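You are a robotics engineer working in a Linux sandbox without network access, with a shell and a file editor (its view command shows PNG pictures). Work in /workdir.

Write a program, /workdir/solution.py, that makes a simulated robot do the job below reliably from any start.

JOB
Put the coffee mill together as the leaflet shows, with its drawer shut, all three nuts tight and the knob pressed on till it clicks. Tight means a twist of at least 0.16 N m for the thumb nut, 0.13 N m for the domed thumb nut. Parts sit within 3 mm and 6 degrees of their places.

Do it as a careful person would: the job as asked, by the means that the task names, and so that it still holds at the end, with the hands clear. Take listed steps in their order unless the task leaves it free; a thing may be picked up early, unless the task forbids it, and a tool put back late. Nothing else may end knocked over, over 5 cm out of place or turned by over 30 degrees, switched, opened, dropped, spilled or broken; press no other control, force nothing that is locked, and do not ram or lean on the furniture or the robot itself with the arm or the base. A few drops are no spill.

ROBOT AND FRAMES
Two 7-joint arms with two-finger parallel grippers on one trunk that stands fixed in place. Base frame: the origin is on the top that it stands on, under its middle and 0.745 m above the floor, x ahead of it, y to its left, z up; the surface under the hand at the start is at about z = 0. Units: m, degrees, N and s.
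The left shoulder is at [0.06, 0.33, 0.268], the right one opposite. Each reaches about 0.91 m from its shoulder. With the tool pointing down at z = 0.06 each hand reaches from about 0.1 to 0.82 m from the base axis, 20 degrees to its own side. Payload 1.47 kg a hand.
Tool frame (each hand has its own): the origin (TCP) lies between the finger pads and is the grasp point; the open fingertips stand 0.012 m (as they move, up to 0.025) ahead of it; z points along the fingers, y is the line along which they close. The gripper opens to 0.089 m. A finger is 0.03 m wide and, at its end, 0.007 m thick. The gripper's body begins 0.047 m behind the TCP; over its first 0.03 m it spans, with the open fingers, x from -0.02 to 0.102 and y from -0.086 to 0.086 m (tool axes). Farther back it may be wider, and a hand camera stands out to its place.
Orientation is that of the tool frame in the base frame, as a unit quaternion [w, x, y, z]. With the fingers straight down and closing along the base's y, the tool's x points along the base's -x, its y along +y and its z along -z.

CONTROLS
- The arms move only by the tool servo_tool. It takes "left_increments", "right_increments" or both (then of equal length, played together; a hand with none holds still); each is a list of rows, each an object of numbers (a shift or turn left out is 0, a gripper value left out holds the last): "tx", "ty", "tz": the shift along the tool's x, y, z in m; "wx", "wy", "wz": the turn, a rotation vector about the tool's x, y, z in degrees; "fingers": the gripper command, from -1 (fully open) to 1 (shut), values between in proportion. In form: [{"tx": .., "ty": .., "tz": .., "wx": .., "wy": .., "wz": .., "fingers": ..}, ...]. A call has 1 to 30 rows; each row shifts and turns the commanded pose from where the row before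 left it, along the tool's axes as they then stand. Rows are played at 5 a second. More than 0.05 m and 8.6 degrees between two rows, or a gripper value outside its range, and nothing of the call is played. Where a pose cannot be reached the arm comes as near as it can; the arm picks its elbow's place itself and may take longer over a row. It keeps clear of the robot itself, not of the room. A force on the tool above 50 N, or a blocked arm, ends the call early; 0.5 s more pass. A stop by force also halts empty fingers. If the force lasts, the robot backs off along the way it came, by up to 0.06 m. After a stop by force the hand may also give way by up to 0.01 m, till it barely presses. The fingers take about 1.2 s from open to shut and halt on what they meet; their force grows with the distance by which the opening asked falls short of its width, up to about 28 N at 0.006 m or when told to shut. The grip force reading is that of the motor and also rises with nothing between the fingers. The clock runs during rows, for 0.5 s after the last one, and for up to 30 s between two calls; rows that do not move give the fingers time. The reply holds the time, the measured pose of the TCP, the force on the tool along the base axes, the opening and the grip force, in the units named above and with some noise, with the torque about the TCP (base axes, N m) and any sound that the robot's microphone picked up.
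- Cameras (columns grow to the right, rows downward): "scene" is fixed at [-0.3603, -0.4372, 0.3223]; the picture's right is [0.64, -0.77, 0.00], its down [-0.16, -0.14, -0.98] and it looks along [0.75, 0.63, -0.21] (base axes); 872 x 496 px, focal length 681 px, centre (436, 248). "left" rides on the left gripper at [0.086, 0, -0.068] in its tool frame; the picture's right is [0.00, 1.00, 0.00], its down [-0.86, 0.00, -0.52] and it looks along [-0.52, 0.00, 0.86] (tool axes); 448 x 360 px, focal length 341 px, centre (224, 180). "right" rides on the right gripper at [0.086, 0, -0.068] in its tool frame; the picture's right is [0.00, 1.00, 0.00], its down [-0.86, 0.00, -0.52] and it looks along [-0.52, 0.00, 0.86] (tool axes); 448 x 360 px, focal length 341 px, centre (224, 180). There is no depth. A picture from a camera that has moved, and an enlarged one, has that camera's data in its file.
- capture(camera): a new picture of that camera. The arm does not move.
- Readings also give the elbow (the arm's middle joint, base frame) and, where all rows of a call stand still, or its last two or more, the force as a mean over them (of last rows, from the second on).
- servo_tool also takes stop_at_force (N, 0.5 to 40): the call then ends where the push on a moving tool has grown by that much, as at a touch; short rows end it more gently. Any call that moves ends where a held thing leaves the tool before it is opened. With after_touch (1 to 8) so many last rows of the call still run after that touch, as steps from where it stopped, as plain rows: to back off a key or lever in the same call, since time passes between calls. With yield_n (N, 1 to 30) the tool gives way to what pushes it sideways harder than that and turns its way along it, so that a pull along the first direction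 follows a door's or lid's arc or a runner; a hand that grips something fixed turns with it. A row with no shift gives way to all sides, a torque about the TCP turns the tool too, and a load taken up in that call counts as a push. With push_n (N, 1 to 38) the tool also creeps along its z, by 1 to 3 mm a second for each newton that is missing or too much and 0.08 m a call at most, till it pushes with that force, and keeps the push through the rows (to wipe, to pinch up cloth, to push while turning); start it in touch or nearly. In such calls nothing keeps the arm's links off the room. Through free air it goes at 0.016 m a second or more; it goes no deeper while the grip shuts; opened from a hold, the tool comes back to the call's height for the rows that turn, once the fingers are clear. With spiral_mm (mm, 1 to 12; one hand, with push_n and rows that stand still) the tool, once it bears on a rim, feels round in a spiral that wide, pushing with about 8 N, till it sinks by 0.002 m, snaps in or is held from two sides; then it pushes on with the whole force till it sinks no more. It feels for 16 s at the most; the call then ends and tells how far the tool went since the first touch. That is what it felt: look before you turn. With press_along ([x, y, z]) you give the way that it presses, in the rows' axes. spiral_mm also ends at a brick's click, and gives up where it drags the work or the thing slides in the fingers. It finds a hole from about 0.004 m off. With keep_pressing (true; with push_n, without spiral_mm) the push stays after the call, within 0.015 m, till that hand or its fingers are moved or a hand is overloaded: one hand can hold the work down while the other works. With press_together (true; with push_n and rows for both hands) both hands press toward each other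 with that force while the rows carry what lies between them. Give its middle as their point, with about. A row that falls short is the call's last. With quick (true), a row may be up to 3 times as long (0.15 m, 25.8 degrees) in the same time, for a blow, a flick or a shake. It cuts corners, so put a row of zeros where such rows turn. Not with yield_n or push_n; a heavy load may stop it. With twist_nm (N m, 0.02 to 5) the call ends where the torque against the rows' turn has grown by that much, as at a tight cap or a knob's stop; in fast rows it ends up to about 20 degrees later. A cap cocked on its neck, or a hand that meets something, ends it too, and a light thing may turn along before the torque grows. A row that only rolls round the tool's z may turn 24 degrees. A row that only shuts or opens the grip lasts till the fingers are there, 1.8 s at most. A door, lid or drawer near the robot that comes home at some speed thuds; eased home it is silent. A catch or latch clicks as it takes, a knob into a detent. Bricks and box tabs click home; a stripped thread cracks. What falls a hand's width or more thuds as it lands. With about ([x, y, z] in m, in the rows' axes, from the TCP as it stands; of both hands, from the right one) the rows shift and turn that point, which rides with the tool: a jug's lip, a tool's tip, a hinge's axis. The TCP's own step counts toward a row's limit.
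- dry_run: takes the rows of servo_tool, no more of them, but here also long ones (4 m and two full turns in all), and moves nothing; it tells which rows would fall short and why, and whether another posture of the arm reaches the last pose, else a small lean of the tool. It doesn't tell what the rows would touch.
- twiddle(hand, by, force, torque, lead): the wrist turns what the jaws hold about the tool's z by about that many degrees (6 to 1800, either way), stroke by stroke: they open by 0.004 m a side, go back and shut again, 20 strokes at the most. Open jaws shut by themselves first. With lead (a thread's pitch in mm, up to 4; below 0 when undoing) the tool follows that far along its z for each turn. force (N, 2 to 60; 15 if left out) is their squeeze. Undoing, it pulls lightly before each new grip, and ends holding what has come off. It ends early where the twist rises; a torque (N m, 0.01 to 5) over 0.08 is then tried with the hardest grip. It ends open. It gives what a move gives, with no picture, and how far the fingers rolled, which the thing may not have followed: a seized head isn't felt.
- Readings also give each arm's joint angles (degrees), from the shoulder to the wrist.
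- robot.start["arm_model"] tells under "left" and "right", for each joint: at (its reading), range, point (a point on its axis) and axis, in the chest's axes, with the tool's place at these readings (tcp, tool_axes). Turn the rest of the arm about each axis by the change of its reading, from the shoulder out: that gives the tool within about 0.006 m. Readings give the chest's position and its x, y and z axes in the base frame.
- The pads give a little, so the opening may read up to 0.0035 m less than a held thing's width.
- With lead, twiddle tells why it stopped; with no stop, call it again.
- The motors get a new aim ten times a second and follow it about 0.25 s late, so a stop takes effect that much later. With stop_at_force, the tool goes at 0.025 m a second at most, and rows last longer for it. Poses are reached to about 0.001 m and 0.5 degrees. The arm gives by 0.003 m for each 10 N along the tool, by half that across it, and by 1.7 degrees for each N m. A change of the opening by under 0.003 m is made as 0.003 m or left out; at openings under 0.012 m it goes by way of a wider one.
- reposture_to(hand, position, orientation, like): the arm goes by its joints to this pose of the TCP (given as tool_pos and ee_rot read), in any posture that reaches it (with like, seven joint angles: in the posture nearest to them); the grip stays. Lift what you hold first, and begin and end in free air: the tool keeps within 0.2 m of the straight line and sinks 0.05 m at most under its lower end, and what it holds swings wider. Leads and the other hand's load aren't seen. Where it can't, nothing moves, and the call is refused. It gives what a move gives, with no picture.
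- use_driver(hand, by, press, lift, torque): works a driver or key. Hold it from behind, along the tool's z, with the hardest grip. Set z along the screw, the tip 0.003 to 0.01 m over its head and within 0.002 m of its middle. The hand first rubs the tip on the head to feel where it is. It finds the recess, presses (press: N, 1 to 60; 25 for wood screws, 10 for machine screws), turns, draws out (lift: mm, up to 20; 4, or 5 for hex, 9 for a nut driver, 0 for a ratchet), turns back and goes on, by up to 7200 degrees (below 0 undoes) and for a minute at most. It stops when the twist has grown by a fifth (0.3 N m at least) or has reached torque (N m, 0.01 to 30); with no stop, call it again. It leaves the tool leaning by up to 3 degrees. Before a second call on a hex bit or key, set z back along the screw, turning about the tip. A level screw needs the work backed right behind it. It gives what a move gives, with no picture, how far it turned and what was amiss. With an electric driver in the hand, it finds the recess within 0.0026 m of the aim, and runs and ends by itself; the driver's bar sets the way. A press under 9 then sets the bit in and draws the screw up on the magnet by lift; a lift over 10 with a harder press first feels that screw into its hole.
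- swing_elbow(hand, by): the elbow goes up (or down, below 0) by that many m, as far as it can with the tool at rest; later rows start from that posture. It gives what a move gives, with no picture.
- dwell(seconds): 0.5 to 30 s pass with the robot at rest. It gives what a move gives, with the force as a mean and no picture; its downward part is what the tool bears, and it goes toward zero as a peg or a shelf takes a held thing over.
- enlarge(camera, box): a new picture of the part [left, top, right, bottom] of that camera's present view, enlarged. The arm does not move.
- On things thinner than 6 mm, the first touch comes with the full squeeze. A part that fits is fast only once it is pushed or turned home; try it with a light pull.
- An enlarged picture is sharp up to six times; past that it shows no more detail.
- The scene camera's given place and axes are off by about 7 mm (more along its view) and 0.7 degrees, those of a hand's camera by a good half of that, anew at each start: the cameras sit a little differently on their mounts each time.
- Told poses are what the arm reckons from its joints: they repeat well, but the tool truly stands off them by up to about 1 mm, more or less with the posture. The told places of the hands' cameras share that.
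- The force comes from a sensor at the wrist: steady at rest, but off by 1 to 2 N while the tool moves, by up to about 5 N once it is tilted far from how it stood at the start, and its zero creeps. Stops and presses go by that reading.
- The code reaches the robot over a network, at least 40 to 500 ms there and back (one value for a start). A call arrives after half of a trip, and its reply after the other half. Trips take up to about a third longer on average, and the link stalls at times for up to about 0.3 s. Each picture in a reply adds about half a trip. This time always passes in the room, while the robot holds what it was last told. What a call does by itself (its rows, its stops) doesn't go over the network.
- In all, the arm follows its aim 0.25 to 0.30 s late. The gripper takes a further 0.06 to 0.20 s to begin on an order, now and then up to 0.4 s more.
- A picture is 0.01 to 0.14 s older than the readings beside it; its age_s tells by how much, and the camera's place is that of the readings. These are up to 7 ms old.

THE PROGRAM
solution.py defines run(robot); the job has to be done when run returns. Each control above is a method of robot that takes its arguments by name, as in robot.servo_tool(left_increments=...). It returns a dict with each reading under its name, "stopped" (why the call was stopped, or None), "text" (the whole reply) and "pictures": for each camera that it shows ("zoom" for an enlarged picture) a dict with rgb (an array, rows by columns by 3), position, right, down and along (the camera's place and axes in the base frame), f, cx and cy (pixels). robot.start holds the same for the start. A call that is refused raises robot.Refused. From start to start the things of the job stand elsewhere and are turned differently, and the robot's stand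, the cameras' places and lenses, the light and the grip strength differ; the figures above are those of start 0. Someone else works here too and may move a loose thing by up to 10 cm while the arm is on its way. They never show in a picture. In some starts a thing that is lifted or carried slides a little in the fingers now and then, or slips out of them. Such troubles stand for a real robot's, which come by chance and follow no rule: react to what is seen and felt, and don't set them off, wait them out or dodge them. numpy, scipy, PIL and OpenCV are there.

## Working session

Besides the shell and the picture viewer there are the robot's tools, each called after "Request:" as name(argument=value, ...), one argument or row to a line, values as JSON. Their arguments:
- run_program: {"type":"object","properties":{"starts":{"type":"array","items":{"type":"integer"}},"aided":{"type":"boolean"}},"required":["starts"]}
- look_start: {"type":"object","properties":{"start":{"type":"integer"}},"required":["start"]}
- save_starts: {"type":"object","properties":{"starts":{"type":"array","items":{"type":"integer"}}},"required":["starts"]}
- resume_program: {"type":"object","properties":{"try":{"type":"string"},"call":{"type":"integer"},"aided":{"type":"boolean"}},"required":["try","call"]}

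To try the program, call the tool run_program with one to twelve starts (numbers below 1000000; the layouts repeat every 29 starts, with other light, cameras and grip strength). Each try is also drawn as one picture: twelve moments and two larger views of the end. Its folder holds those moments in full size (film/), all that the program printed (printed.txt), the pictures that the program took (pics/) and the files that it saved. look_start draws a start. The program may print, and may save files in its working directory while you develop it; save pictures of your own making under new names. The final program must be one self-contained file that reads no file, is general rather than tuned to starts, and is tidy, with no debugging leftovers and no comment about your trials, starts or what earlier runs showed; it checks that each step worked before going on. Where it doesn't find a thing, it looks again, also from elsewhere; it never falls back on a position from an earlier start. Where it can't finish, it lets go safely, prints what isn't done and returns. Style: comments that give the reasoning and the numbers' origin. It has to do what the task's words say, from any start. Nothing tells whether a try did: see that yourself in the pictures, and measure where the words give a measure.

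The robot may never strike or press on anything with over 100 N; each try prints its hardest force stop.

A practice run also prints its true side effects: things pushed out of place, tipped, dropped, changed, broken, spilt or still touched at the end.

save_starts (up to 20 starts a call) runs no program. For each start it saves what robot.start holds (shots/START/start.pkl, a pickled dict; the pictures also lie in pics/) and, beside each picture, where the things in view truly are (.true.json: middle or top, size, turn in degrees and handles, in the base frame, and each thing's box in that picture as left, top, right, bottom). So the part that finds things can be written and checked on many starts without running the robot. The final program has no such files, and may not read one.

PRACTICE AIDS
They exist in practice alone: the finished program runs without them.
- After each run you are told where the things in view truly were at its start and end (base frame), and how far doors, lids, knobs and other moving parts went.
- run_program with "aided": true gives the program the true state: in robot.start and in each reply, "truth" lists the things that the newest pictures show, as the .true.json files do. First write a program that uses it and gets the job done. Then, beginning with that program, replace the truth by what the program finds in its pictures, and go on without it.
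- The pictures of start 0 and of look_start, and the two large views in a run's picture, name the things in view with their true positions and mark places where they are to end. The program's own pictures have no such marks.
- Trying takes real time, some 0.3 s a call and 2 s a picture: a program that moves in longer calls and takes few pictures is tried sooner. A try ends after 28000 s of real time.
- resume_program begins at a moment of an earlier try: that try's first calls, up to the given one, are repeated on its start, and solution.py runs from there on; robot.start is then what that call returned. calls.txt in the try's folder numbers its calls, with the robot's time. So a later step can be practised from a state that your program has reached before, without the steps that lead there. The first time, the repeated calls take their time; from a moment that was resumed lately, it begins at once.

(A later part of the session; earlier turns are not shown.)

```bash
cd /workdir && cat src/d_hand.py src/f_grip.py
```

```text
# ---------------------------------------------------------------------------------------------
# One arm: moving, feeling, gripping and looking.
# ---------------------------------------------------------------------------------------------
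DOWN = turn(Y, 180)  # fingers straight down, camera toward the robot


class Setback(Exception):
    """A step didn't go as meant.  It is tried again from a fresh look."""


def twist_of(tool):
    """How far the tool is turned round the vertical, apart from its lean."""
    return heading((turn(swing(tool[:3, 2], -Z)) @ tool @ DOWN)[:2, 0])


def camera_pose(target, distance, bearing, pitch):
    """The tool pose from which its camera looks at `target` along that bearing and down by `pitch`."""
    camera = turn(Z, bearing) @ turn(Y, pitch) @ turn(Y, 90) @ turn(Z, 90) @ shift(z=-distance)
    return shift(target) @ camera @ inv(CAMERA)


def rows_along(poses):
    rows = []
    for a, b in zip(poses, poses[1:]):
        step = inv(a) @ b
        rows.append(dict(zip(("tx", "ty", "tz", "wx", "wy", "wz"), map(float, (*step[:3, 3] / 1000, *rotvec(step))))))
    return rows


def apart(a, b):
    """How far two poses are from each other, in mm and in degrees."""
    return float(norm(a[:3, 3] - b[:3, 3])), float(norm(rotvec(a @ inv(b))))


def between(a, b, step):
    """Poses from a to b, at most `step` mm and 8 degrees apart."""
    far, by = b[:3, 3] - a[:3, 3], rotvec(b @ inv(a))
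    count = int(max(norm(far) / step, norm(by) / 8)) + 2
    return [shift(t * far) @ spun(a, a[:3, 3], t * by) for t in np.linspace(0, 1, count)]


class Joints:
    """The arm's model."""

    def __init__(self, model, chest):
        self.at, self.axes, self.limits = (np.array(model[key], float) for key in ("at", "axis", "range"))
        self.points = 1000 * np.add(model["point"], chest)
        self.tool = shift(1000 * np.add(model["tcp"], chest))
        self.tool[:3, :3] = Rotation.from_matrix(np.transpose(model["tool_axes"])).as_matrix()

    def forward(self, angles):
        """The tool's pose, and how it shifts (in units of 5 mm) and turns per degree of each joint."""
        chain, points, axes = np.eye(4), [], []
        for point, axis, by in zip(self.points, self.axes, angles - self.at):
            points.append(apply(chain, point))
            axes.append(chain[:3, :3] @ axis)
            chain = chain @ spun(np.eye(4), point, axis * by)
        tool = chain @ self.tool
        return tool, np.vstack([np.radians(np.cross(axes, tool[:3, 3] - points)).T / 5, np.transpose(axes)])

    def solve(self, goal, angles):
        """Joint angles for that pose near the given ones, or None.  The upper arm's twist is changed last."""
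        ease = np.array([1, 1, 0.2, 1, 1, 1, 1.0])
        for _ in range(40):
            tool, rates = self.forward(angles)
            error = np.r_[(goal - tool)[:3, 3] / 5, rotvec(goal @ inv(tool))]
            if norm(error) < 0.2:
                return angles
            step = ease * np.linalg.lstsq(np.vstack([rates * ease, 0.05 * np.eye(7)]), np.r_[error, np.zeros(7)])[0]
            angles = np.clip(angles + step / max(1, norm(step) / 25), *(self.limits + [4, -4]).T)
        return None


class Hand:
    WRIST = (0, 0, -247)  # where the forearm comes to the tool's axis

    def __init__(self, robot, name, readings):
        self.robot, self.name, self.readings = robot, name, readings
        self.side = 1 if name == "left" else -1
        self.joints = Joints(robot.start["arm_model"][name], robot.start["chest position"])
        self.shoulder = self.joints.points[0]
        self.parking = shift(320, 450 * self.side, 330) @ turn(Z, 70 * self.side) @ DOWN
        self.mount, self.wood = np.eye(4), None
        self.part, self.hold = None, None  # what it holds, and that part's pose in the tool frame

    def call(self, control, **arguments):
        reply = getattr(self.robot, control)(**arguments)
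        self.readings.update(reply)
        if self.part:
            self.part.pose = self.pose @ self.hold
        return reply

    def read(self, what):
        return np.array(self.readings[f"{self.name}_{what}"], float)

    @property
    def pose(self):
        pose = shift(self.read("tool_pos") * 1000)
        pose[:3, :3] = Rotation.from_quat(np.roll(self.read("ee_rot"), -1)).as_matrix()
        return pose

    @property
    def opening(self):
        return float(np.clip(self.read("gripper_width") * 1000, 0, FULL_OPEN))

    def points(self):
        """Points on the hand and on what it holds, in the tool frame."""
        load = [apply(self.hold, self.part.shape.skin[:700])] if self.part else []
        return np.vstack([hull(round(self.opening)), *load])

    def bearing_to(self, tool):
        return heading(apply(tool, self.WRIST) - self.shoulder)

    def roll(self, tool):
        """About where the last joint stands for this pose.  It ends where the camera faces the shoulder."""
        return wrap(twist_of(tool) - self.bearing_to(tool) - 180)

    def stretch(self, tool):
        return norm(apply(tool, self.WRIST) - self.shoulder)

    def strain(self, tool):
        """How awkward a pose is.  The elbow is fully bent at a stretch of 166 mm and straight near 710."""
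        stretch, tilt = self.stretch(tool), angle(tool[:3, 2], -Z)
        if not 205 < stretch < 690 or tilt > 82 or norm(apply(tool, self.WRIST)[:2] - self.shoulder[:2]) < 150:
            return np.inf
        over = np.array([(265 - stretch) / 35, (stretch - 600) / 40, (abs(self.roll(tool)) - 110) / 30, tilt / 40])
        return float((np.maximum(over, 0) ** 2).sum())

    def plain_posture(self, tool):
        """Joint angles for the pose with the elbow on top, from where all joints have room both ways."""
        for forearm in (0, 70, -70):
            guess = [-self.side * self.bearing_to(tool), 0, 0, 110, forearm, 80, self.side * self.roll(tool)]
            angles = self.joints.solve(tool, np.array(guess, float))
            if angles is not None and abs(angles[2]) < 50:
                return angles
        return None

    def reposture(self, angles):
        goal = self.joints.forward(angles)[0]
        try:
            reply = self.call("reposture_to", hand=self.name, position=(goal[:3, 3] / 1000).tolist(), like=angles.tolist(),
                              orientation=np.roll(Rotation.from_matrix(goal[:3, :3]).as_quat(), 1).tolist())
        except self.robot.Refused:
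            return False
        if reply["stopped"]:
            raise Setback(f"the {self.name} arm didn't get there ({reply['stopped']})")
        return True

    def reaches(self, *goals):
        rows = rows_along([self.pose, *goals])
        return "fall short" not in self.robot.dry_run(**{f"{self.name}_increments": rows})["text"]

    def servo(self, rows, **options):
        for first in range(0, len(rows), 30):
            reply = self.call("servo_tool", **{f"{self.name}_increments": rows[first:first + 30]}, **options)
            if reply["stopped"]:
                break
        return reply

    def move(self, goal, step=40.0):
        """Goes straight to the goal, with two still rows at the end for the arm to catch up."""
        reply = self.servo(rows_along(between(self.pose, goal, step)) + [{}, {}])
        if reply["stopped"] or apart(self.pose, goal)[0] > 12:
            raise Setback(f"the {self.name} arm didn't get there ({reply['stopped']})")

    def align(self, goal, within=0.3):
        """A move ends up to 1 mm off, but the readings tell by how much, so that is made up for."""
        for _ in range(4):
            far, turned = apart(self.pose, goal)
            if far < within and turned < 0.4:
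                break
            self.move(goal, step=15.0)

    def feel(self, goal, force=5.0, step=4.0):
        """Goes toward the goal till something is in the way.  Tells whether it was."""
        return bool(self.servo(rows_along(between(self.pose, goal, step)), stop_at_force=force)["stopped"])

    def open_to(self, opening):
        self.servo([{"fingers": float(np.clip(1 - 2 * opening / FULL_OPEN, -1, 1))}])

    def look(self, target=None, radius=None):
        """A picture from where the hand is: the whole view, or enlarged to `radius` round `target`."""
        tool = self.pose
        if target is None:
            told = self.robot.capture(camera=self.name)["pictures"][self.name]
        else:
            wide = self.robot.start["pictures"][self.name]
            size = np.array(wide["rgb"].shape[1::-1])
            p = apply(inv(tool @ CAMERA @ self.mount), target)
            # Enlarging gains nothing beyond six times.
            half = np.clip(wide["f"] * radius / p[2] / size[1], 1 / 12, 1 / 2) * size
            centre = np.clip(p[:2] / p[2] * wide["f"] + (wide["cx"], wide["cy"]), half, size - half)
            corners = [int(round(c)) for c in (*(centre - half), *(centre + half))]
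            told = self.robot.enlarge(camera=self.name, box=corners)["pictures"]["zoom"]
        load = [(self.part.shape, self.part.pose)] if self.part else []
        return Picture(told, tool, self.mount, fingers(tool, self.opening) + load, self.wood)
# ---------------------------------------------------------------------------------------------
# Choosing a grip that suits both where a part lies and where it is to go.
# ---------------------------------------------------------------------------------------------
class Site:
    """Where pads can bear on a part: along a line `band` long, on two sides `width` apart.

    The pose lies midway, with y across the pads and z along the line, down through the part.
    """

    def __init__(self, at, width, band, cost=0.0):
        self.pose, self.width, self.band, self.cost = at @ DOWN, width, band, cost

    def grips(self, lean):
        """Tool poses in the part's frame, with their costs.  Deep and central grips hold best."""
        line = np.linspace(-0.5, 0.5, 21) * self.band
        across, along = line * np.sin(np.radians(lean)), line * np.cos(np.radians(lean))
        for x, depth in itertools.product((0, -6, 6, -10, 10), (3.5, 5, 6.5, 8.5, 11, 15, 20)):
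            covered = self.band * np.mean((np.abs(x - across) < 14) & (depth - along > PAD_END))
            if covered > min(4.0, 0.55 * self.band):
                cost = 2 * max(0.0, 1 - covered / min(self.band, 16)) + 0.5 * (x / 10) ** 2 + (3 / depth) ** 2
                yield self.cost + cost, self.pose @ turn(Y, lean) @ shift(-x, 0, depth - tip_ahead(self.width))


def sites_round(radius, low, high, at=np.eye(4), cost=0.0):
    return [Site(at @ turn(Z, spin) @ shift(z=(low + high) / 2), 2 * radius, high - low, cost)
            for spin in range(0, 360, 15)]


def sites_across(at, width, band, cost=0.0):
    return [Site(at @ turn(Z, spin), width, band, cost) for spin in (0, 180)]


class Seat:
    """Where a part is to go: poses on a base that are all as good, and the way in as shifts from them.

    The base is looked at from the first place on that way.
    """

    def __init__(self, base, places, way, screwed=False):
        self.base, self.places, self.screwed = base, places, screwed
        self.way = [shift(step) for step in np.array(way, float)]

    def pose(self, index, step=np.eye(4)):
        place = self.places[index]
        return self.base.pose @ step @ place


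def any_way_round(pose):
    return [pose @ turn(Z, spin) for spin in range(0, 360, 15)]


Plan = collections.namedtuple("Plan", "cost hand grip width spread index")
STAND_OFF = 45.0  # the hand comes in along its fingers from that far back


def tightness(least):
    """The cost of passing that near to something.  Things are located to about 0.5 mm."""
    return np.inf if least < 1.0 else (max(0.0, 4.5 - least) / 2.5) ** 2


def room_to_grip(tool, width, own, solids):
    """The cost, and how much wider than the part the fingers should be as they come or go."""
    shut = apply(tool, hull(round(width + 2)))
    cost = tightness(gap(shut, solids, 5))
    if cost == np.inf or gap(shut, [own], 5) < 0.3:
        return np.inf, 0
    choices = []
    for spread, penalty in ((14, 0.0), (8, 0.4)):
        points = hull(round(min(width + spread, FULL_OPEN)))
        sweep = np.vstack([apply(tool @ shift(z=-back), points) for back in (0, 6, 14, 26, STAND_OFF)])
        choices.append((max(cost, tightness(gap(sweep, solids + [own], 5))) + penalty, spread))
        if choices[-1][0] <= cost + 0.4:
            break
    return min(choices)


def plans(scene, hands, part, seat):
    """Ways to take the part and bring it to the seat without letting go, the best first."""
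    solids, loose, pose = scene.solids(part), scene.blockers(part, *scene.mill), part.pose
    places = [seat.pose(index) for index in range(len(seat.places))]

    def sweep(index, grip, points, step):
        way = [seat.pose(index, at) @ grip for at in (*seat.way, np.eye(4))]
        return np.vstack([apply(p, points) for a, b in zip(way, way[1:]) for p in between(a, b, step)])

    @functools.cache
    def load_is_free(index):
        return gap(sweep(index, np.eye(4), part.shape.skin[:700], 8) + 2 * Z, loose) > 2

    # A round part gives the same tool pose in many ways; those share a number, and all that is worked out for it.
    numbers, strains, picking_room, placing_room = {}, {}, {}, {}
    queue, order = [], itertools.count()
    for hand, site, lean in itertools.product(hands, part.sites, (0,) if seat.screwed else range(-165, 181, 15)):
        rough = site.pose @ turn(Y, lean) @ shift(z=-15)
        if (pose @ rough)[2, 2] > -0.3 or (strain := hand.strain(pose @ rough)) == np.inf:
            continue
        placing = []
        for index, place in enumerate(places):
            tool = place @ rough
            number = numbers.setdefault((lean, site.band, (np.round(tool, 2) + 0).tobytes()), len(numbers))
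            if (hand, number) not in strains:
                # Screwing takes room for the wrist to turn.
                strains[hand, number] = hand.strain(tool) + seat.screwed * (hand.roll(tool) / 90) ** 2
            placing += [(strain + strains[hand, number], number, index)] * (strains[hand, number] < np.inf)
        placing.sort()
        for kind, (cost, grip) in enumerate(site.grips(lean) if placing else ()):
            if not seat.screwed or norm(grip[:2, 3]) < 0.1:
                heapq.heappush(queue, (cost + placing[0][0], next(order), (hand, site, lean, kind, cost, grip, placing)))
    # Room is costly to work out, so it is only added to whatever is cheapest so far.
    while queue and queue[0][0] < 16 and len(picking_room) + len(placing_room) < 9000:
        total, _, entry = heapq.heappop(queue)
        if isinstance(entry, Plan):
            yield entry
            continue
        hand, site, lean, kind, cost, grip, ((_, number, index), *others) = entry
        here, there = (site, lean, kind), (number, kind)
        if picking_room.get(here, (0,))[0] == np.inf:
            continue
        if others:
            heapq.heappush(queue, (cost + others[0][0], next(order), (*entry[:-1], others)))
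        if there not in placing_room:
            room = room_to_grip(places[index] @ grip, site.width, (part.shape, places[index]), solids)[0]
            if room < np.inf:
                room = max(room, tightness(gap(sweep(index, grip, hull(round(site.width)), 12), solids, 5)))
            placing_room[there] = room
        if placing_room[there] < np.inf and load_is_free(index):
            if here not in picking_room:
                picking_room[here] = room_to_grip(pose @ grip, site.width, (part.shape, pose), solids)
            room, spread = picking_room[here]
            total += room + placing_room[there]
            heapq.heappush(queue, (total, next(order), Plan(total, hand, grip, site.width, spread, index)))


def kit():
    """The parts in the leaflet's order, each with the places where it can be gripped."""
    drawer = [s for x in (20, 30, 45) for s in sites_across(shift(x, 0, 24), 56, 18)]
    spindle = sites_round(4.9, 66, 88) + sites_round(4.9, 46, 68, cost=0.3)
    # The hopper is wider than the fingers open.  Flat pads on its curved wall stay 5.2 mm apart.
    rim = [s for spin in range(0, 360, 15) for s in sites_across(turn(Z, spin) @ shift(0, 43.4, 38), 5.2, 8)]
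    return [
        Thing("drawer", DRAWER, sites=drawer),
        Thing("spindle", SPINDLE, sites=spindle),
        Thing("burr ring", RING, sites=sites_round(23, 17, 27)),
        Thing("hopper", HOPPER, sites=rim),
        Thing("bridge bar", BRIDGE, sites=sites_across(shift(z=3.9) @ turn(Z, 90), 22, 7.8)),
        *(Thing("thumb nut", NUT, sites=sites_round(11.6, 4, 14)) for _ in range(2)),
        *(Thing("half lid", LID, sites=sites_round(6.9, 16, 25, shift(27))) for _ in range(2)),
        Thing("notched wheel", WHEEL, sites=sites_round(16.6, 0, 11.8)),
        Thing("crank", CRANK, sites=sites_across(shift(29, 0, 7.4), 11.6, 7)),
        Thing("domed nut", DOME, sites=sites_round(10.6, 0, 12)),
        Thing("knob", KNOB, sites=sites_round(13.4, 15, 28))]
```

```bash
cd /workdir && cat src/g_work.py src/h_job.py
```

```text
# ---------------------------------------------------------------------------------------------
# The two hands in the scene: getting about, looking, picking up and putting down.
# ---------------------------------------------------------------------------------------------
class Bench:
    def __init__(self, robot):
        readings = dict(robot.start)
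        self.hands = [Hand(robot, name, readings) for name in ("right", "left")]
        self.scene = Scene(kit(), [hand.shoulder for hand in self.hands])

    def other(self, hand):
        return self.hands[hand is self.hands[0]]

    def hand_for(self, point):
        """The hand on whose side of the case the point lies."""
        return self.hands[int(point[1] > self.scene.case.pose[1, 3])]

    # ---- getting about ----

    def routes(self, hand, goal):
        """Ways to the goal, the lower ones first: straight up, by the joints through some postures, and straight down.

        Long straight moves would wind the spare joint up little by little, till the arm sticks.
        """
        start = hand.pose
        # On a long way an empty hand keeps above all loose things, wherever they may be by now.
        far = norm(start[:2, 3] - goal[:2, 3]) > 130
        lowest_top = 200 if far and not hand.part else min(start[2, 3], goal[2, 3])
        for unwind, top in itertools.product((False, True), lowest_top + np.array([0, 30, 65, 110, 160, 220, 290])):
            up, over = (shift(z=max(0.0, top - pose[2, 3])) @ pose for pose in (start, goal))
            first, last = hand.joints.solve(up, hand.read("joint angles")), hand.plain_posture(over)
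            if first is not None and last is not None:
                # With the upper arm upright, the first and third joints can undo each other.
                upright = [[first[0] + k * first[2], 0, (1 - k) * first[2], 100, 0, 80, first[6]] for k in (0, 1)]
                yield up, np.array([first, *upright * unwind, last]), over

    def travel(self, hand, goal):
        """Takes the hand, with what it holds, to the goal by the first way that is free."""
        other = self.other(hand)
        solids = self.scene.solids(hand.part) + [(PALM, other.pose), *fingers(other.pose, other.opening)]
        points, ends = hand.points(), (hand.pose, goal)
        room = [gap(apply(end, points), solids) for end in ends]

        def free(pose):
            # Close to the ends the way can't be wider than it is there.
            away = [norm(pose[:2, 3] - end[:2, 3]) + 2 * apart(pose, end)[1] for end in ends]
            need = min(20, *(r + 0.3 * a for r, a in zip(room, away))) - 1.5
            return gap(apply(pose, points), solids, need + 1) > need

        far, turned = apart(*ends)
        if far < 130 and turned < 20 and all(map(free, between(*ends, 15))) and hand.reaches(goal):
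            return hand.move(goal, 25.0)
        refusals = 0
        for up, postures, over in self.routes(hand, goal):
            across = [hand.joints.forward(a + t * (b - a))[0] for a, b in zip(postures, postures[1:])
                      for t in np.linspace(0, 1, int(norm(b - a) / 4) + 2)]
            if refusals < 4 and all(map(free, between(hand.pose, up, 18) + across + between(over, goal, 18))):
                if apart(hand.pose, up)[0] > 3:
                    hand.move(up, 25.0 if hand.part else 40.0)
                if not all(map(hand.reposture, postures[1:])):
                    refusals += 1
                    trace("refused", postures)
                elif apart(hand.pose, goal)[0] < 3:
                    return None
                elif hand.reaches(goal):
                    return hand.move(goal, 25.0 if hand.part else 40.0)
                else:
                    break
        raise Setback(f"the {hand.name} hand has no free way")

    def park(self, hand):
        if apart(hand.pose, hand.parking)[0] > 20:
            self.travel(hand, hand.parking)

    # ---- looking ----

    def view(self, hand, target, distance, bearing, pitch, unlike=(), blockers=()):
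        """Brings the camera about so far from the target, from another side than the pictures `unlike`."""
        self.park(self.other(hand))
        options = []
        for farther, round_by, steeper in itertools.product((0, 50, -40), range(-180, 180, 20), (0, -14, 14)):
            tool = camera_pose(target, distance + farther, bearing + round_by, pitch + steeper)
            eye = (tool @ CAMERA)[:3, 3]
            cost = 0.6 * hand.strain(tool) + (round_by / 70) ** 2 + (steeper / 20) ** 2 + (farther / 70) ** 2
            cost += sum((max(0, 38 - angle(eye - target, p.eye - target)) / 9) ** 2 for p in unlike)
            options.append((cost, tool, eye))
        options = [option for option in sorted(options, key=lambda o: o[0])[:60] if option[0] < np.inf]
        around = target + 12.0 * np.array([X, -X, Y, -Y, Z])

        def hidden(eye):
            return sum(shape.hides(apply(inv(at), around), apply(inv(at), eye)).sum() for shape, at in blockers)

        tries = 0
        for _, tool, _ in sorted(options, key=lambda o: o[0] + hidden(o[2])):
            if tries < 8 and gap(apply(tool, hand.points()), self.scene.solids(hand.part), 30) > 25:
                try:
                    return self.travel(hand, tool)
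                except Setback:
                    tries += 1
        raise Setback(f"the {hand.name} hand finds no place to look from")

    def look_closer(self, point, radius, hand=None, blockers=None):
        """Two enlarged pictures of the point, from two sides."""
        hand, pictures = hand or self.hand_for(point), []
        blockers = self.scene.blockers() if blockers is None else blockers
        for _ in range(2):
            bearing = twist_of(hand.pose)
            self.view(hand, point, max(250, 2.6 * radius), bearing, 59, pictures, blockers)
            pictures.append(hand.look(point, radius))
        return pictures

    def look_sideways(self, hand, shots):
        """Pictures (target, radius) from where the hand is and from either side, without turning it.

        Seen like this, what is left of the camera's error is the same for a part and for its seat.
        """
        home, pictures = hand.pose, [[hand.look(*shot)] for shot in shots]
        points, solids = hand.points(), self.scene.solids(hand.part)
        for aside in (1, -1):
            for offset in ((0, 50, -10), (0, 45, -45), (-30, 30, -40), (30, 20, -50)):
                goal = home @ shift(*np.multiply(offset, (1, aside, 1)))
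                way = np.vstack([apply(pose, points) for pose in between(hand.pose, goal, 15)[1:]])
                if hand.stretch(goal) > 195 and gap(way, solids) > 6:
                    hand.move(goal)
                    for series, shot in zip(pictures, shots):
                        series.append(hand.look(*shot))
                    break
        self.travel(hand, home)
        return pictures

    def survey(self, distance=340, pitch=75, rows=(230, 450)):
        """Whole pictures of all the table within reach, each hand taking its side."""
        pictures = {}
        for hand, columns in zip(self.hands, ((-370, -230, -90, 50), (520, 380, 240, 100))):
            pictures[hand] = []
            for i, y in enumerate(columns):
                for x in rows[::1 if i % 2 else -1]:
                    target = np.array([x, y, 0.0])
                    bearing = heading(target - hand.shoulder) + 45 * hand.side
                    self.view(hand, target, distance, hand.side * max(0, hand.side * bearing), pitch)
                    pictures[hand].append(hand.look())
        return pictures

    def get_bearings(self):
        """Surveys the table and finds out how the hands' cameras sit."""
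        pictures, tips = self.survey(), {}
        for hand in self.hands[::-1]:
            hand.wood = wood_colour(pictures[hand])
            self.view(hand, np.array([230.0, 90.0, 0.0]), 380, 30 * hand.side, 59)
            shots = [hand.look(apply(hand.pose, (0, y, 0)), 27) for y in (-48, 48)]
            hand.open_to(30)
            hand.servo([{}])
            shots.append(hand.look(apply(hand.pose, (0, 0, 10)), 30))
            hand.open_to(FULL_OPEN)
            tips[hand] = [(pose, picture) for picture in shots for _, pose in picture.blockers]
            for picture in shots:
                picture.blockers = []
            hand.mount = rough_mount(tips[hand])
            for picture in pictures[hand]:
                picture.wood = hand.wood
                picture.set_mount(hand.mount)
        everything = sum(pictures.values(), [])
        if not self.scene.find_case(everything):
            raise Setback("the case wasn't found")
        for hand in self.hands:
            top, of_case = apply(self.scene.case.pose, (0, 0, CASE_TOP)), []
            for distance, bearing, pitch in ((230, 0, 59), (370, 0, 70), (330, 70, 50), (270, 140, 70)):
                self.view(hand, top, distance, hand.side * bearing, pitch)
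                of_case.append(hand.look(top, 120))
            self.scene.case.pose, hand.mount = calibrate(hand.mount, self.scene.case.pose, of_case, tips[hand])
            trace("mount", hand.name, hand.mount[:3, 3], rotvec(hand.mount), self.scene.case.pose[:3, 3], agreement(CASE, self.scene.case.pose, of_case))
            for picture in pictures[hand]:
                picture.set_mount(hand.mount)
        self.scene.find_surroundings(everything)
        self.scene.find_parts(everything, self.look_closer)

    def measure(self, part, pictures, slack=None):
        """Fits a resting part anew.  A tilt too small to be told from none is taken as none."""
        shape, blockers = part.shape, self.scene.blockers(part)
        pose = fit(shape, part.pose, pictures, (4, 3, 2, 1.5, 1.2, 0.8, 0.6), slack, blockers)
        if tilt_of(pose) < max(1.2, 80 / shape.radius):
            pose = spun(pose, apply(pose, shape.middle), swing(pose[:3, 2], Z))
            pose = fit(shape, pose, pictures, (0.8, 0.6, 0.5), (5, 5, 5, 0.01, 0.01, 10), blockers)
        return agreement(shape, pose, pictures, blockers), pose

    # ---- picking up and putting down ----

    def choose(self, part, seat):
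        """The best plan that the arm can carry out, or None."""
        if not part.shape.period and tilt_of(part.pose) > 5:
            # With its y level, a round part offers a grip in which both fingers are equally high.
            part.pose = part.pose @ turn(Z, heading(part.pose[2, :2]))
        for plan in itertools.islice(plans(self.scene, self.hands, part, seat), 12):
            pick, place = part.pose @ plan.grip, seat.pose(plan.index) @ plan.grip
            hover = seat.pose(plan.index, seat.way[0]) @ plan.grip
            if all(plan.hand.plain_posture(pose) is not None for pose in (pick, hover, place)):
                trace("plan", part.name, plan.hand.name, round(plan.cost, 1), "tilts", round(angle(pick[:3, 2], -Z)), round(angle(place[:3, 2], -Z)), "rolls", round(plan.hand.roll(pick)), round(plan.hand.roll(place)), "grip", plan.grip[:3, 3], plan.spread)
                return plan
        return None

    def pick(self, part, plan):
        hand, shape = plan.hand, part.shape
        self.park(self.other(hand))
        self.travel(hand, part.pose @ plan.grip @ shift(z=-STAND_OFF))
        hand.open_to(plan.width + plan.spread)
        pictures, = self.look_sideways(hand, [(part.middle, shape.radius + 8)])
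        sure, pose = self.measure(part, pictures)
        trace("before pick", round(sure, 2), apply(pose, shape.middle) - part.middle, round(tilt_of(pose), 1), show=(pictures, [(shape, pose)]))
        far, turned = apart(pose @ plan.grip, part.pose @ plan.grip)
        if sure < 0.45 or far > 6 or turned > 10:
            part.pose = None
            raise Setback(f"the {part.name} isn't where it was")
        part.pose, tool = pose, pose @ plan.grip
        hand.move(tool @ shift(z=-STAND_OFF), step=15.0)
        if hand.feel(tool, 6.0, 5.0):
            trace("touched", (inv(tool) @ hand.pose)[:3, 3])
            if apart(hand.pose, tool)[0] > 2:
                hand.move(hand.pose @ shift(z=-STAND_OFF), step=15.0)
                part.pose = None
                raise Setback(f"something is in the way of gripping the {part.name}")
            tool = hand.pose @ shift(z=-0.7)
        hand.align(tool)
        hand.open_to(0)
        hand.servo([{}])
        trace("gripped", hand.opening, plan.width, hand.read("wrist_force"))
        # The pads give by up to 3.5 mm.
        if not max(plan.width - 4.5, 0.4) < hand.opening < plan.width + 2:
            hand.open_to(plan.width + plan.spread)
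            hand.move(hand.pose @ shift(z=-STAND_OFF), step=15.0)
            part.pose = None
            raise Setback(f"the grip on the {part.name} failed")
        hand.part, hand.hold = part, shift(y=-(inv(hand.pose) @ tool)[1, 3]) @ inv(hand.pose) @ pose
        hand.gripped = hand.opening
        hand.first_seen = self.in_hand(hand)[1]
        hand.move(shift(z=20) @ hand.pose, step=8.0)
        trace("lifted", hand.opening, hand.read("wrist_force"))

    def in_hand(self, hand, near=None):
        """The belief in the held part's pose in the tool frame as a picture shows it, and that pose."""
        shape, tool = hand.part.shape, hand.pose
        pose = tool @ (hand.hold if near is None else near)
        picture = hand.look(apply(pose, shape.middle), shape.radius + 5)
        picture.blockers = fingers(tool, hand.opening)
        pose = fit(shape, pose, [picture], (2.5, 1.5, 1, 0.6, 0.4, 0.3), (2, 0.5, 2, 3, 6, 3), (), tool[:3, :3])
        change = inv(tool) @ pose @ inv(hand.hold)
        trace("in hand", round(agreement(shape, pose, [picture]), 2), apply(change, apply(hand.hold, shape.middle)) - apply(hand.hold, shape.middle), rotvec(change), show=([picture], [(shape, pose)]))
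        return agreement(shape, pose, [picture]), inv(tool) @ pose

    def check_hold(self, hand):
        """Makes sure that the part is still held, and allows for any slide in the fingers."""
        part = hand.part
        sure, seen = self.in_hand(hand, hand.first_seen)
        if hand.opening < 0.5 * hand.gripped:
            hand.part = part.pose = None
            raise Setback(f"the {part.name} slipped out")

    def measure_mill(self, hand, base, focus, radius):
        """Fits the case anew from where the hand is, and then what the part goes on in enlarged pictures."""
        scene = self.scene
        wide, close = self.look_sideways(hand, [(apply(scene.case.pose, CASE_TOP * Z), 110), (focus, radius)])
        before = apply(inv(base.pose), focus)
        blockers = scene.blockers(scene.case, hand.part)
        scene.move_mill(fit(CASE, scene.case.pose, wide, (4, 3, 2, 1.2, 0.8, 0.6), (5, 5, 2, 0.1, 0.1, 3), blockers))
        trace("case", round(agreement(CASE, scene.case.pose, wide, blockers), 2), apply(base.pose, before) - focus, show=(wide, [(CASE, scene.case.pose)]))
        focus = apply(base.pose, before)
        blockers = scene.blockers(base, hand.part)
        pose = fit(base.shape, base.pose, close, (1.5, 1, 0.6, 0.4), (1, 1, 1, 0.01, 0.01, 0.01), blockers)
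        trace("base", round(agreement(base.shape, pose, close, blockers), 2), apply(pose, before) - focus, show=(close, [(base.shape, pose)]))
        scene.move_mill(pose @ inv(base.pose) @ scene.case.pose)

    def hover(self, hand, seat, index):
        """Brings the held part to the start of the seat's way, and measures both."""
        self.travel(hand, seat.pose(index, seat.way[0]) @ inv(hand.hold))
        self.check_hold(hand)
        if seat.base in self.scene.mill:
            self.measure_mill(hand, seat.base, seat.pose(index)[:3, 3], hand.part.shape.radius + 12)
            self.check_hold(hand)

    def feed(self, hand, start, end, force, short=1.8):
        """Feels the way from start to end, and a little beyond.  Where it is blocked, it tries beside that line."""
        along = unit((end - start)[:3, 3])
        across = unit(np.cross(along, Z if abs(along[2]) < 0.5 else hand.pose[:3, 1]))
        offsets = [r * apply(turn(along, a), across) for r in (1.2, 2.4) for a in (0, 180, 90, 270, 45, 225, 135, 315)]
        hand.align(start)
        for offset in [0 * across, *offsets]:
            here = shift(offset + along * ((hand.pose - start)[:3, 3] @ along)) @ start
            hand.align(here)
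            hand.feel(shift(offset + 2.5 * along) @ end, force)
            left = (end - hand.pose)[:3, 3] @ along
            hand.servo([{}, {}, {}])
            trace("fed", offset, round(left, 1), hand.read("wrist_force"), (hand.pose - end)[:3, 3])
            if left < short:
                return
            hand.move(shift(-4 * along) @ hand.pose, 4.0)
        raise Setback(f"the {hand.part.name} doesn't go in")

    def lower(self, hand, seat, index):
        def tool(step):
            return seat.pose(index, step) @ inv(hand.hold)

        hand.align(tool(seat.way[0]))
        if hand.feel(tool(seat.way[-1]), 4.0, 5.0):
            raise Setback(f"something is in the way of the {hand.part.name}")
        self.feed(hand, tool(seat.way[-1]), tool(np.eye(4)), 5.0)

    def let_go(self, hand, width):
        part, tool = hand.part, hand.pose
        _, spread = room_to_grip(tool, width, (part.shape, part.pose), self.scene.solids(part))
        hand.part = None
        hand.open_to(width + (spread or 7))
        hand.move(tool @ shift(z=-STAND_OFF), step=12.0)
# ---------------------------------------------------------------------------------------------
# The job.
# ---------------------------------------------------------------------------------------------
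class Job(Bench):
    def named(self, name):
        return [part for part in self.scene.parts if part.name == name]

    def seat_for(self, part):
        case, name = self.scene.case, part.name
        spindle, ring, crank = (self.named(n)[0] for n in ("spindle", "burr ring", "crank"))
        if name == "drawer":
            return Seat(case, [shift(-CASE_HALF - 48.5, 0, PLINTH_TOP)], [(-53, 0, 20), (-53, 0, 1.2), (0, 0, 1.2)])
        if name == "spindle":
            return Seat(case, any_way_round(shift(z=52.6)), [(0, 0, 45), (0, 0, 17)])
        if name == "burr ring":
            return Seat(case, any_way_round(shift(z=66.3)), [(0, 0, 108), (0, 0, 28)])
        if name == "hopper":
            return Seat(case, any_way_round(shift(z=80)), [(0, 0, 95), (0, 0, 18)])
        if name == "bridge bar":
            return Seat(case, [shift(z=122) @ turn(Z, spin) for spin in (0, 180)], [(0, 0, 55), (0, 0, 23)])

    def free_hand_for(self, ways, opening, touched, hands=None):
        """Of several ways (each a list of tool poses) for an empty hand, the best with the hand for it."""
        solids, points = self.scene.solids(*touched), hull(round(opening))
        options = []
        for way in ways:
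            sweep = np.vstack([apply(p, points) for a, b in zip(way, way[1:]) for p in between(a, b, 10)])
            room = tightness(gap(sweep, solids, 5))
            options += [(room + max(map(hand.strain, way)), hand, way) for hand in hands or self.hands]
        for cost, hand, way in sorted(options, key=lambda option: option[0])[:8]:
            if cost < np.inf and all(hand.plain_posture(pose) is not None for pose in way):
                return hand, way
        raise Setback(f"no hand can get at the {touched[0].name}")

    def slide_in(self, hand, seat, index):
        """The drawer has 2.5 mm of headroom, so its height is found by setting its end on the plinth."""
        before = seat.pose(index, seat.way[1]) @ inv(hand.hold)
        hand.align(shift(z=5) @ before)
        if not hand.feel(shift(z=-6) @ before, 2.5, 1.0):
            raise Setback("the drawer didn't meet the plinth")
        trace("plinth", (hand.pose - before)[:3, 3], hand.read("wrist_force"))
        start = shift(z=hand.pose[2, 3] + 1.3 - before[2, 3]) @ before
        self.feed(hand, start, shift(-seat.way[1][0, 3] * seat.base.pose[:3, 0]) @ start, 4.0, 8.0)
        hand.feel(shift(z=-4) @ hand.pose, 2.5, 1.0)

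    def shut_drawer(self, drawer):
        """Pushes on the drawer's knob with the edge of the shut fingers."""
        case = self.scene.case
        out = -CASE_HALF - (inv(case.pose) @ drawer.pose)[0, 3]
        knob = case.pose @ shift(-CASE_HALF - 23.7, 0, PLINTH_TOP + 20.5)
        ways = []
        for lean, spin in itertools.product((0, -15, -30), (0, 180)):
            tool = knob @ turn(Y, lean) @ shift(-16) @ turn(Z, spin) @ DOWN @ shift(z=(-3 if lean else 8) - tip_ahead(0))
            ways.append([shift(along * case.pose[:3, 0]) @ tool for along in (-out - 10, 1.5)])
        hand, (start, end) = self.free_hand_for(ways, 0, [drawer])
        self.park(self.other(hand))
        hand.open_to(0)
        self.travel(hand, start)
        hand.feel(end, 10.0)
        hand.servo([{}, {}, {}])
        trace("pushed", hand.name, hand.pose[:3, 3] - end[:3, 3], hand.read("wrist_force"))
        drawer.pose = case.pose @ shift(-CASE_HALF, 0, PLINTH_TOP)
        hand.move(shift(-8 * case.pose[:3, 0]) @ hand.pose, step=8.0)
        hand.move(shift(-25 * case.pose[:3, 0] + 70 * Z) @ hand.pose)
        hand.open_to(FULL_OPEN)
        return hand

    def inspect(self, hand, part, due):
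        """How far a part is from where it is due in the mill, as the pictures show it, in mm and degrees."""
        scene = self.scene
        wide, close = self.look_sideways(hand, [(apply(scene.case.pose, CASE_TOP * Z), 110), (part.middle, part.shape.radius + 10)])
        scene.move_mill(fit(CASE, scene.case.pose, wide, (4, 3, 2, 1.2, 0.8, 0.6), (5, 5, 2, 0.1, 0.1, 3), scene.blockers(scene.case)))
        sure, pose = self.measure(part, close, (3, 3, 3, 4, 4, 4))
        off = inv(scene.case.pose @ due) @ pose
        trace("inspect", part.name, round(sure, 2), off[:3, 3], rotvec(off), show=(close, [(part.shape, pose)]))
```

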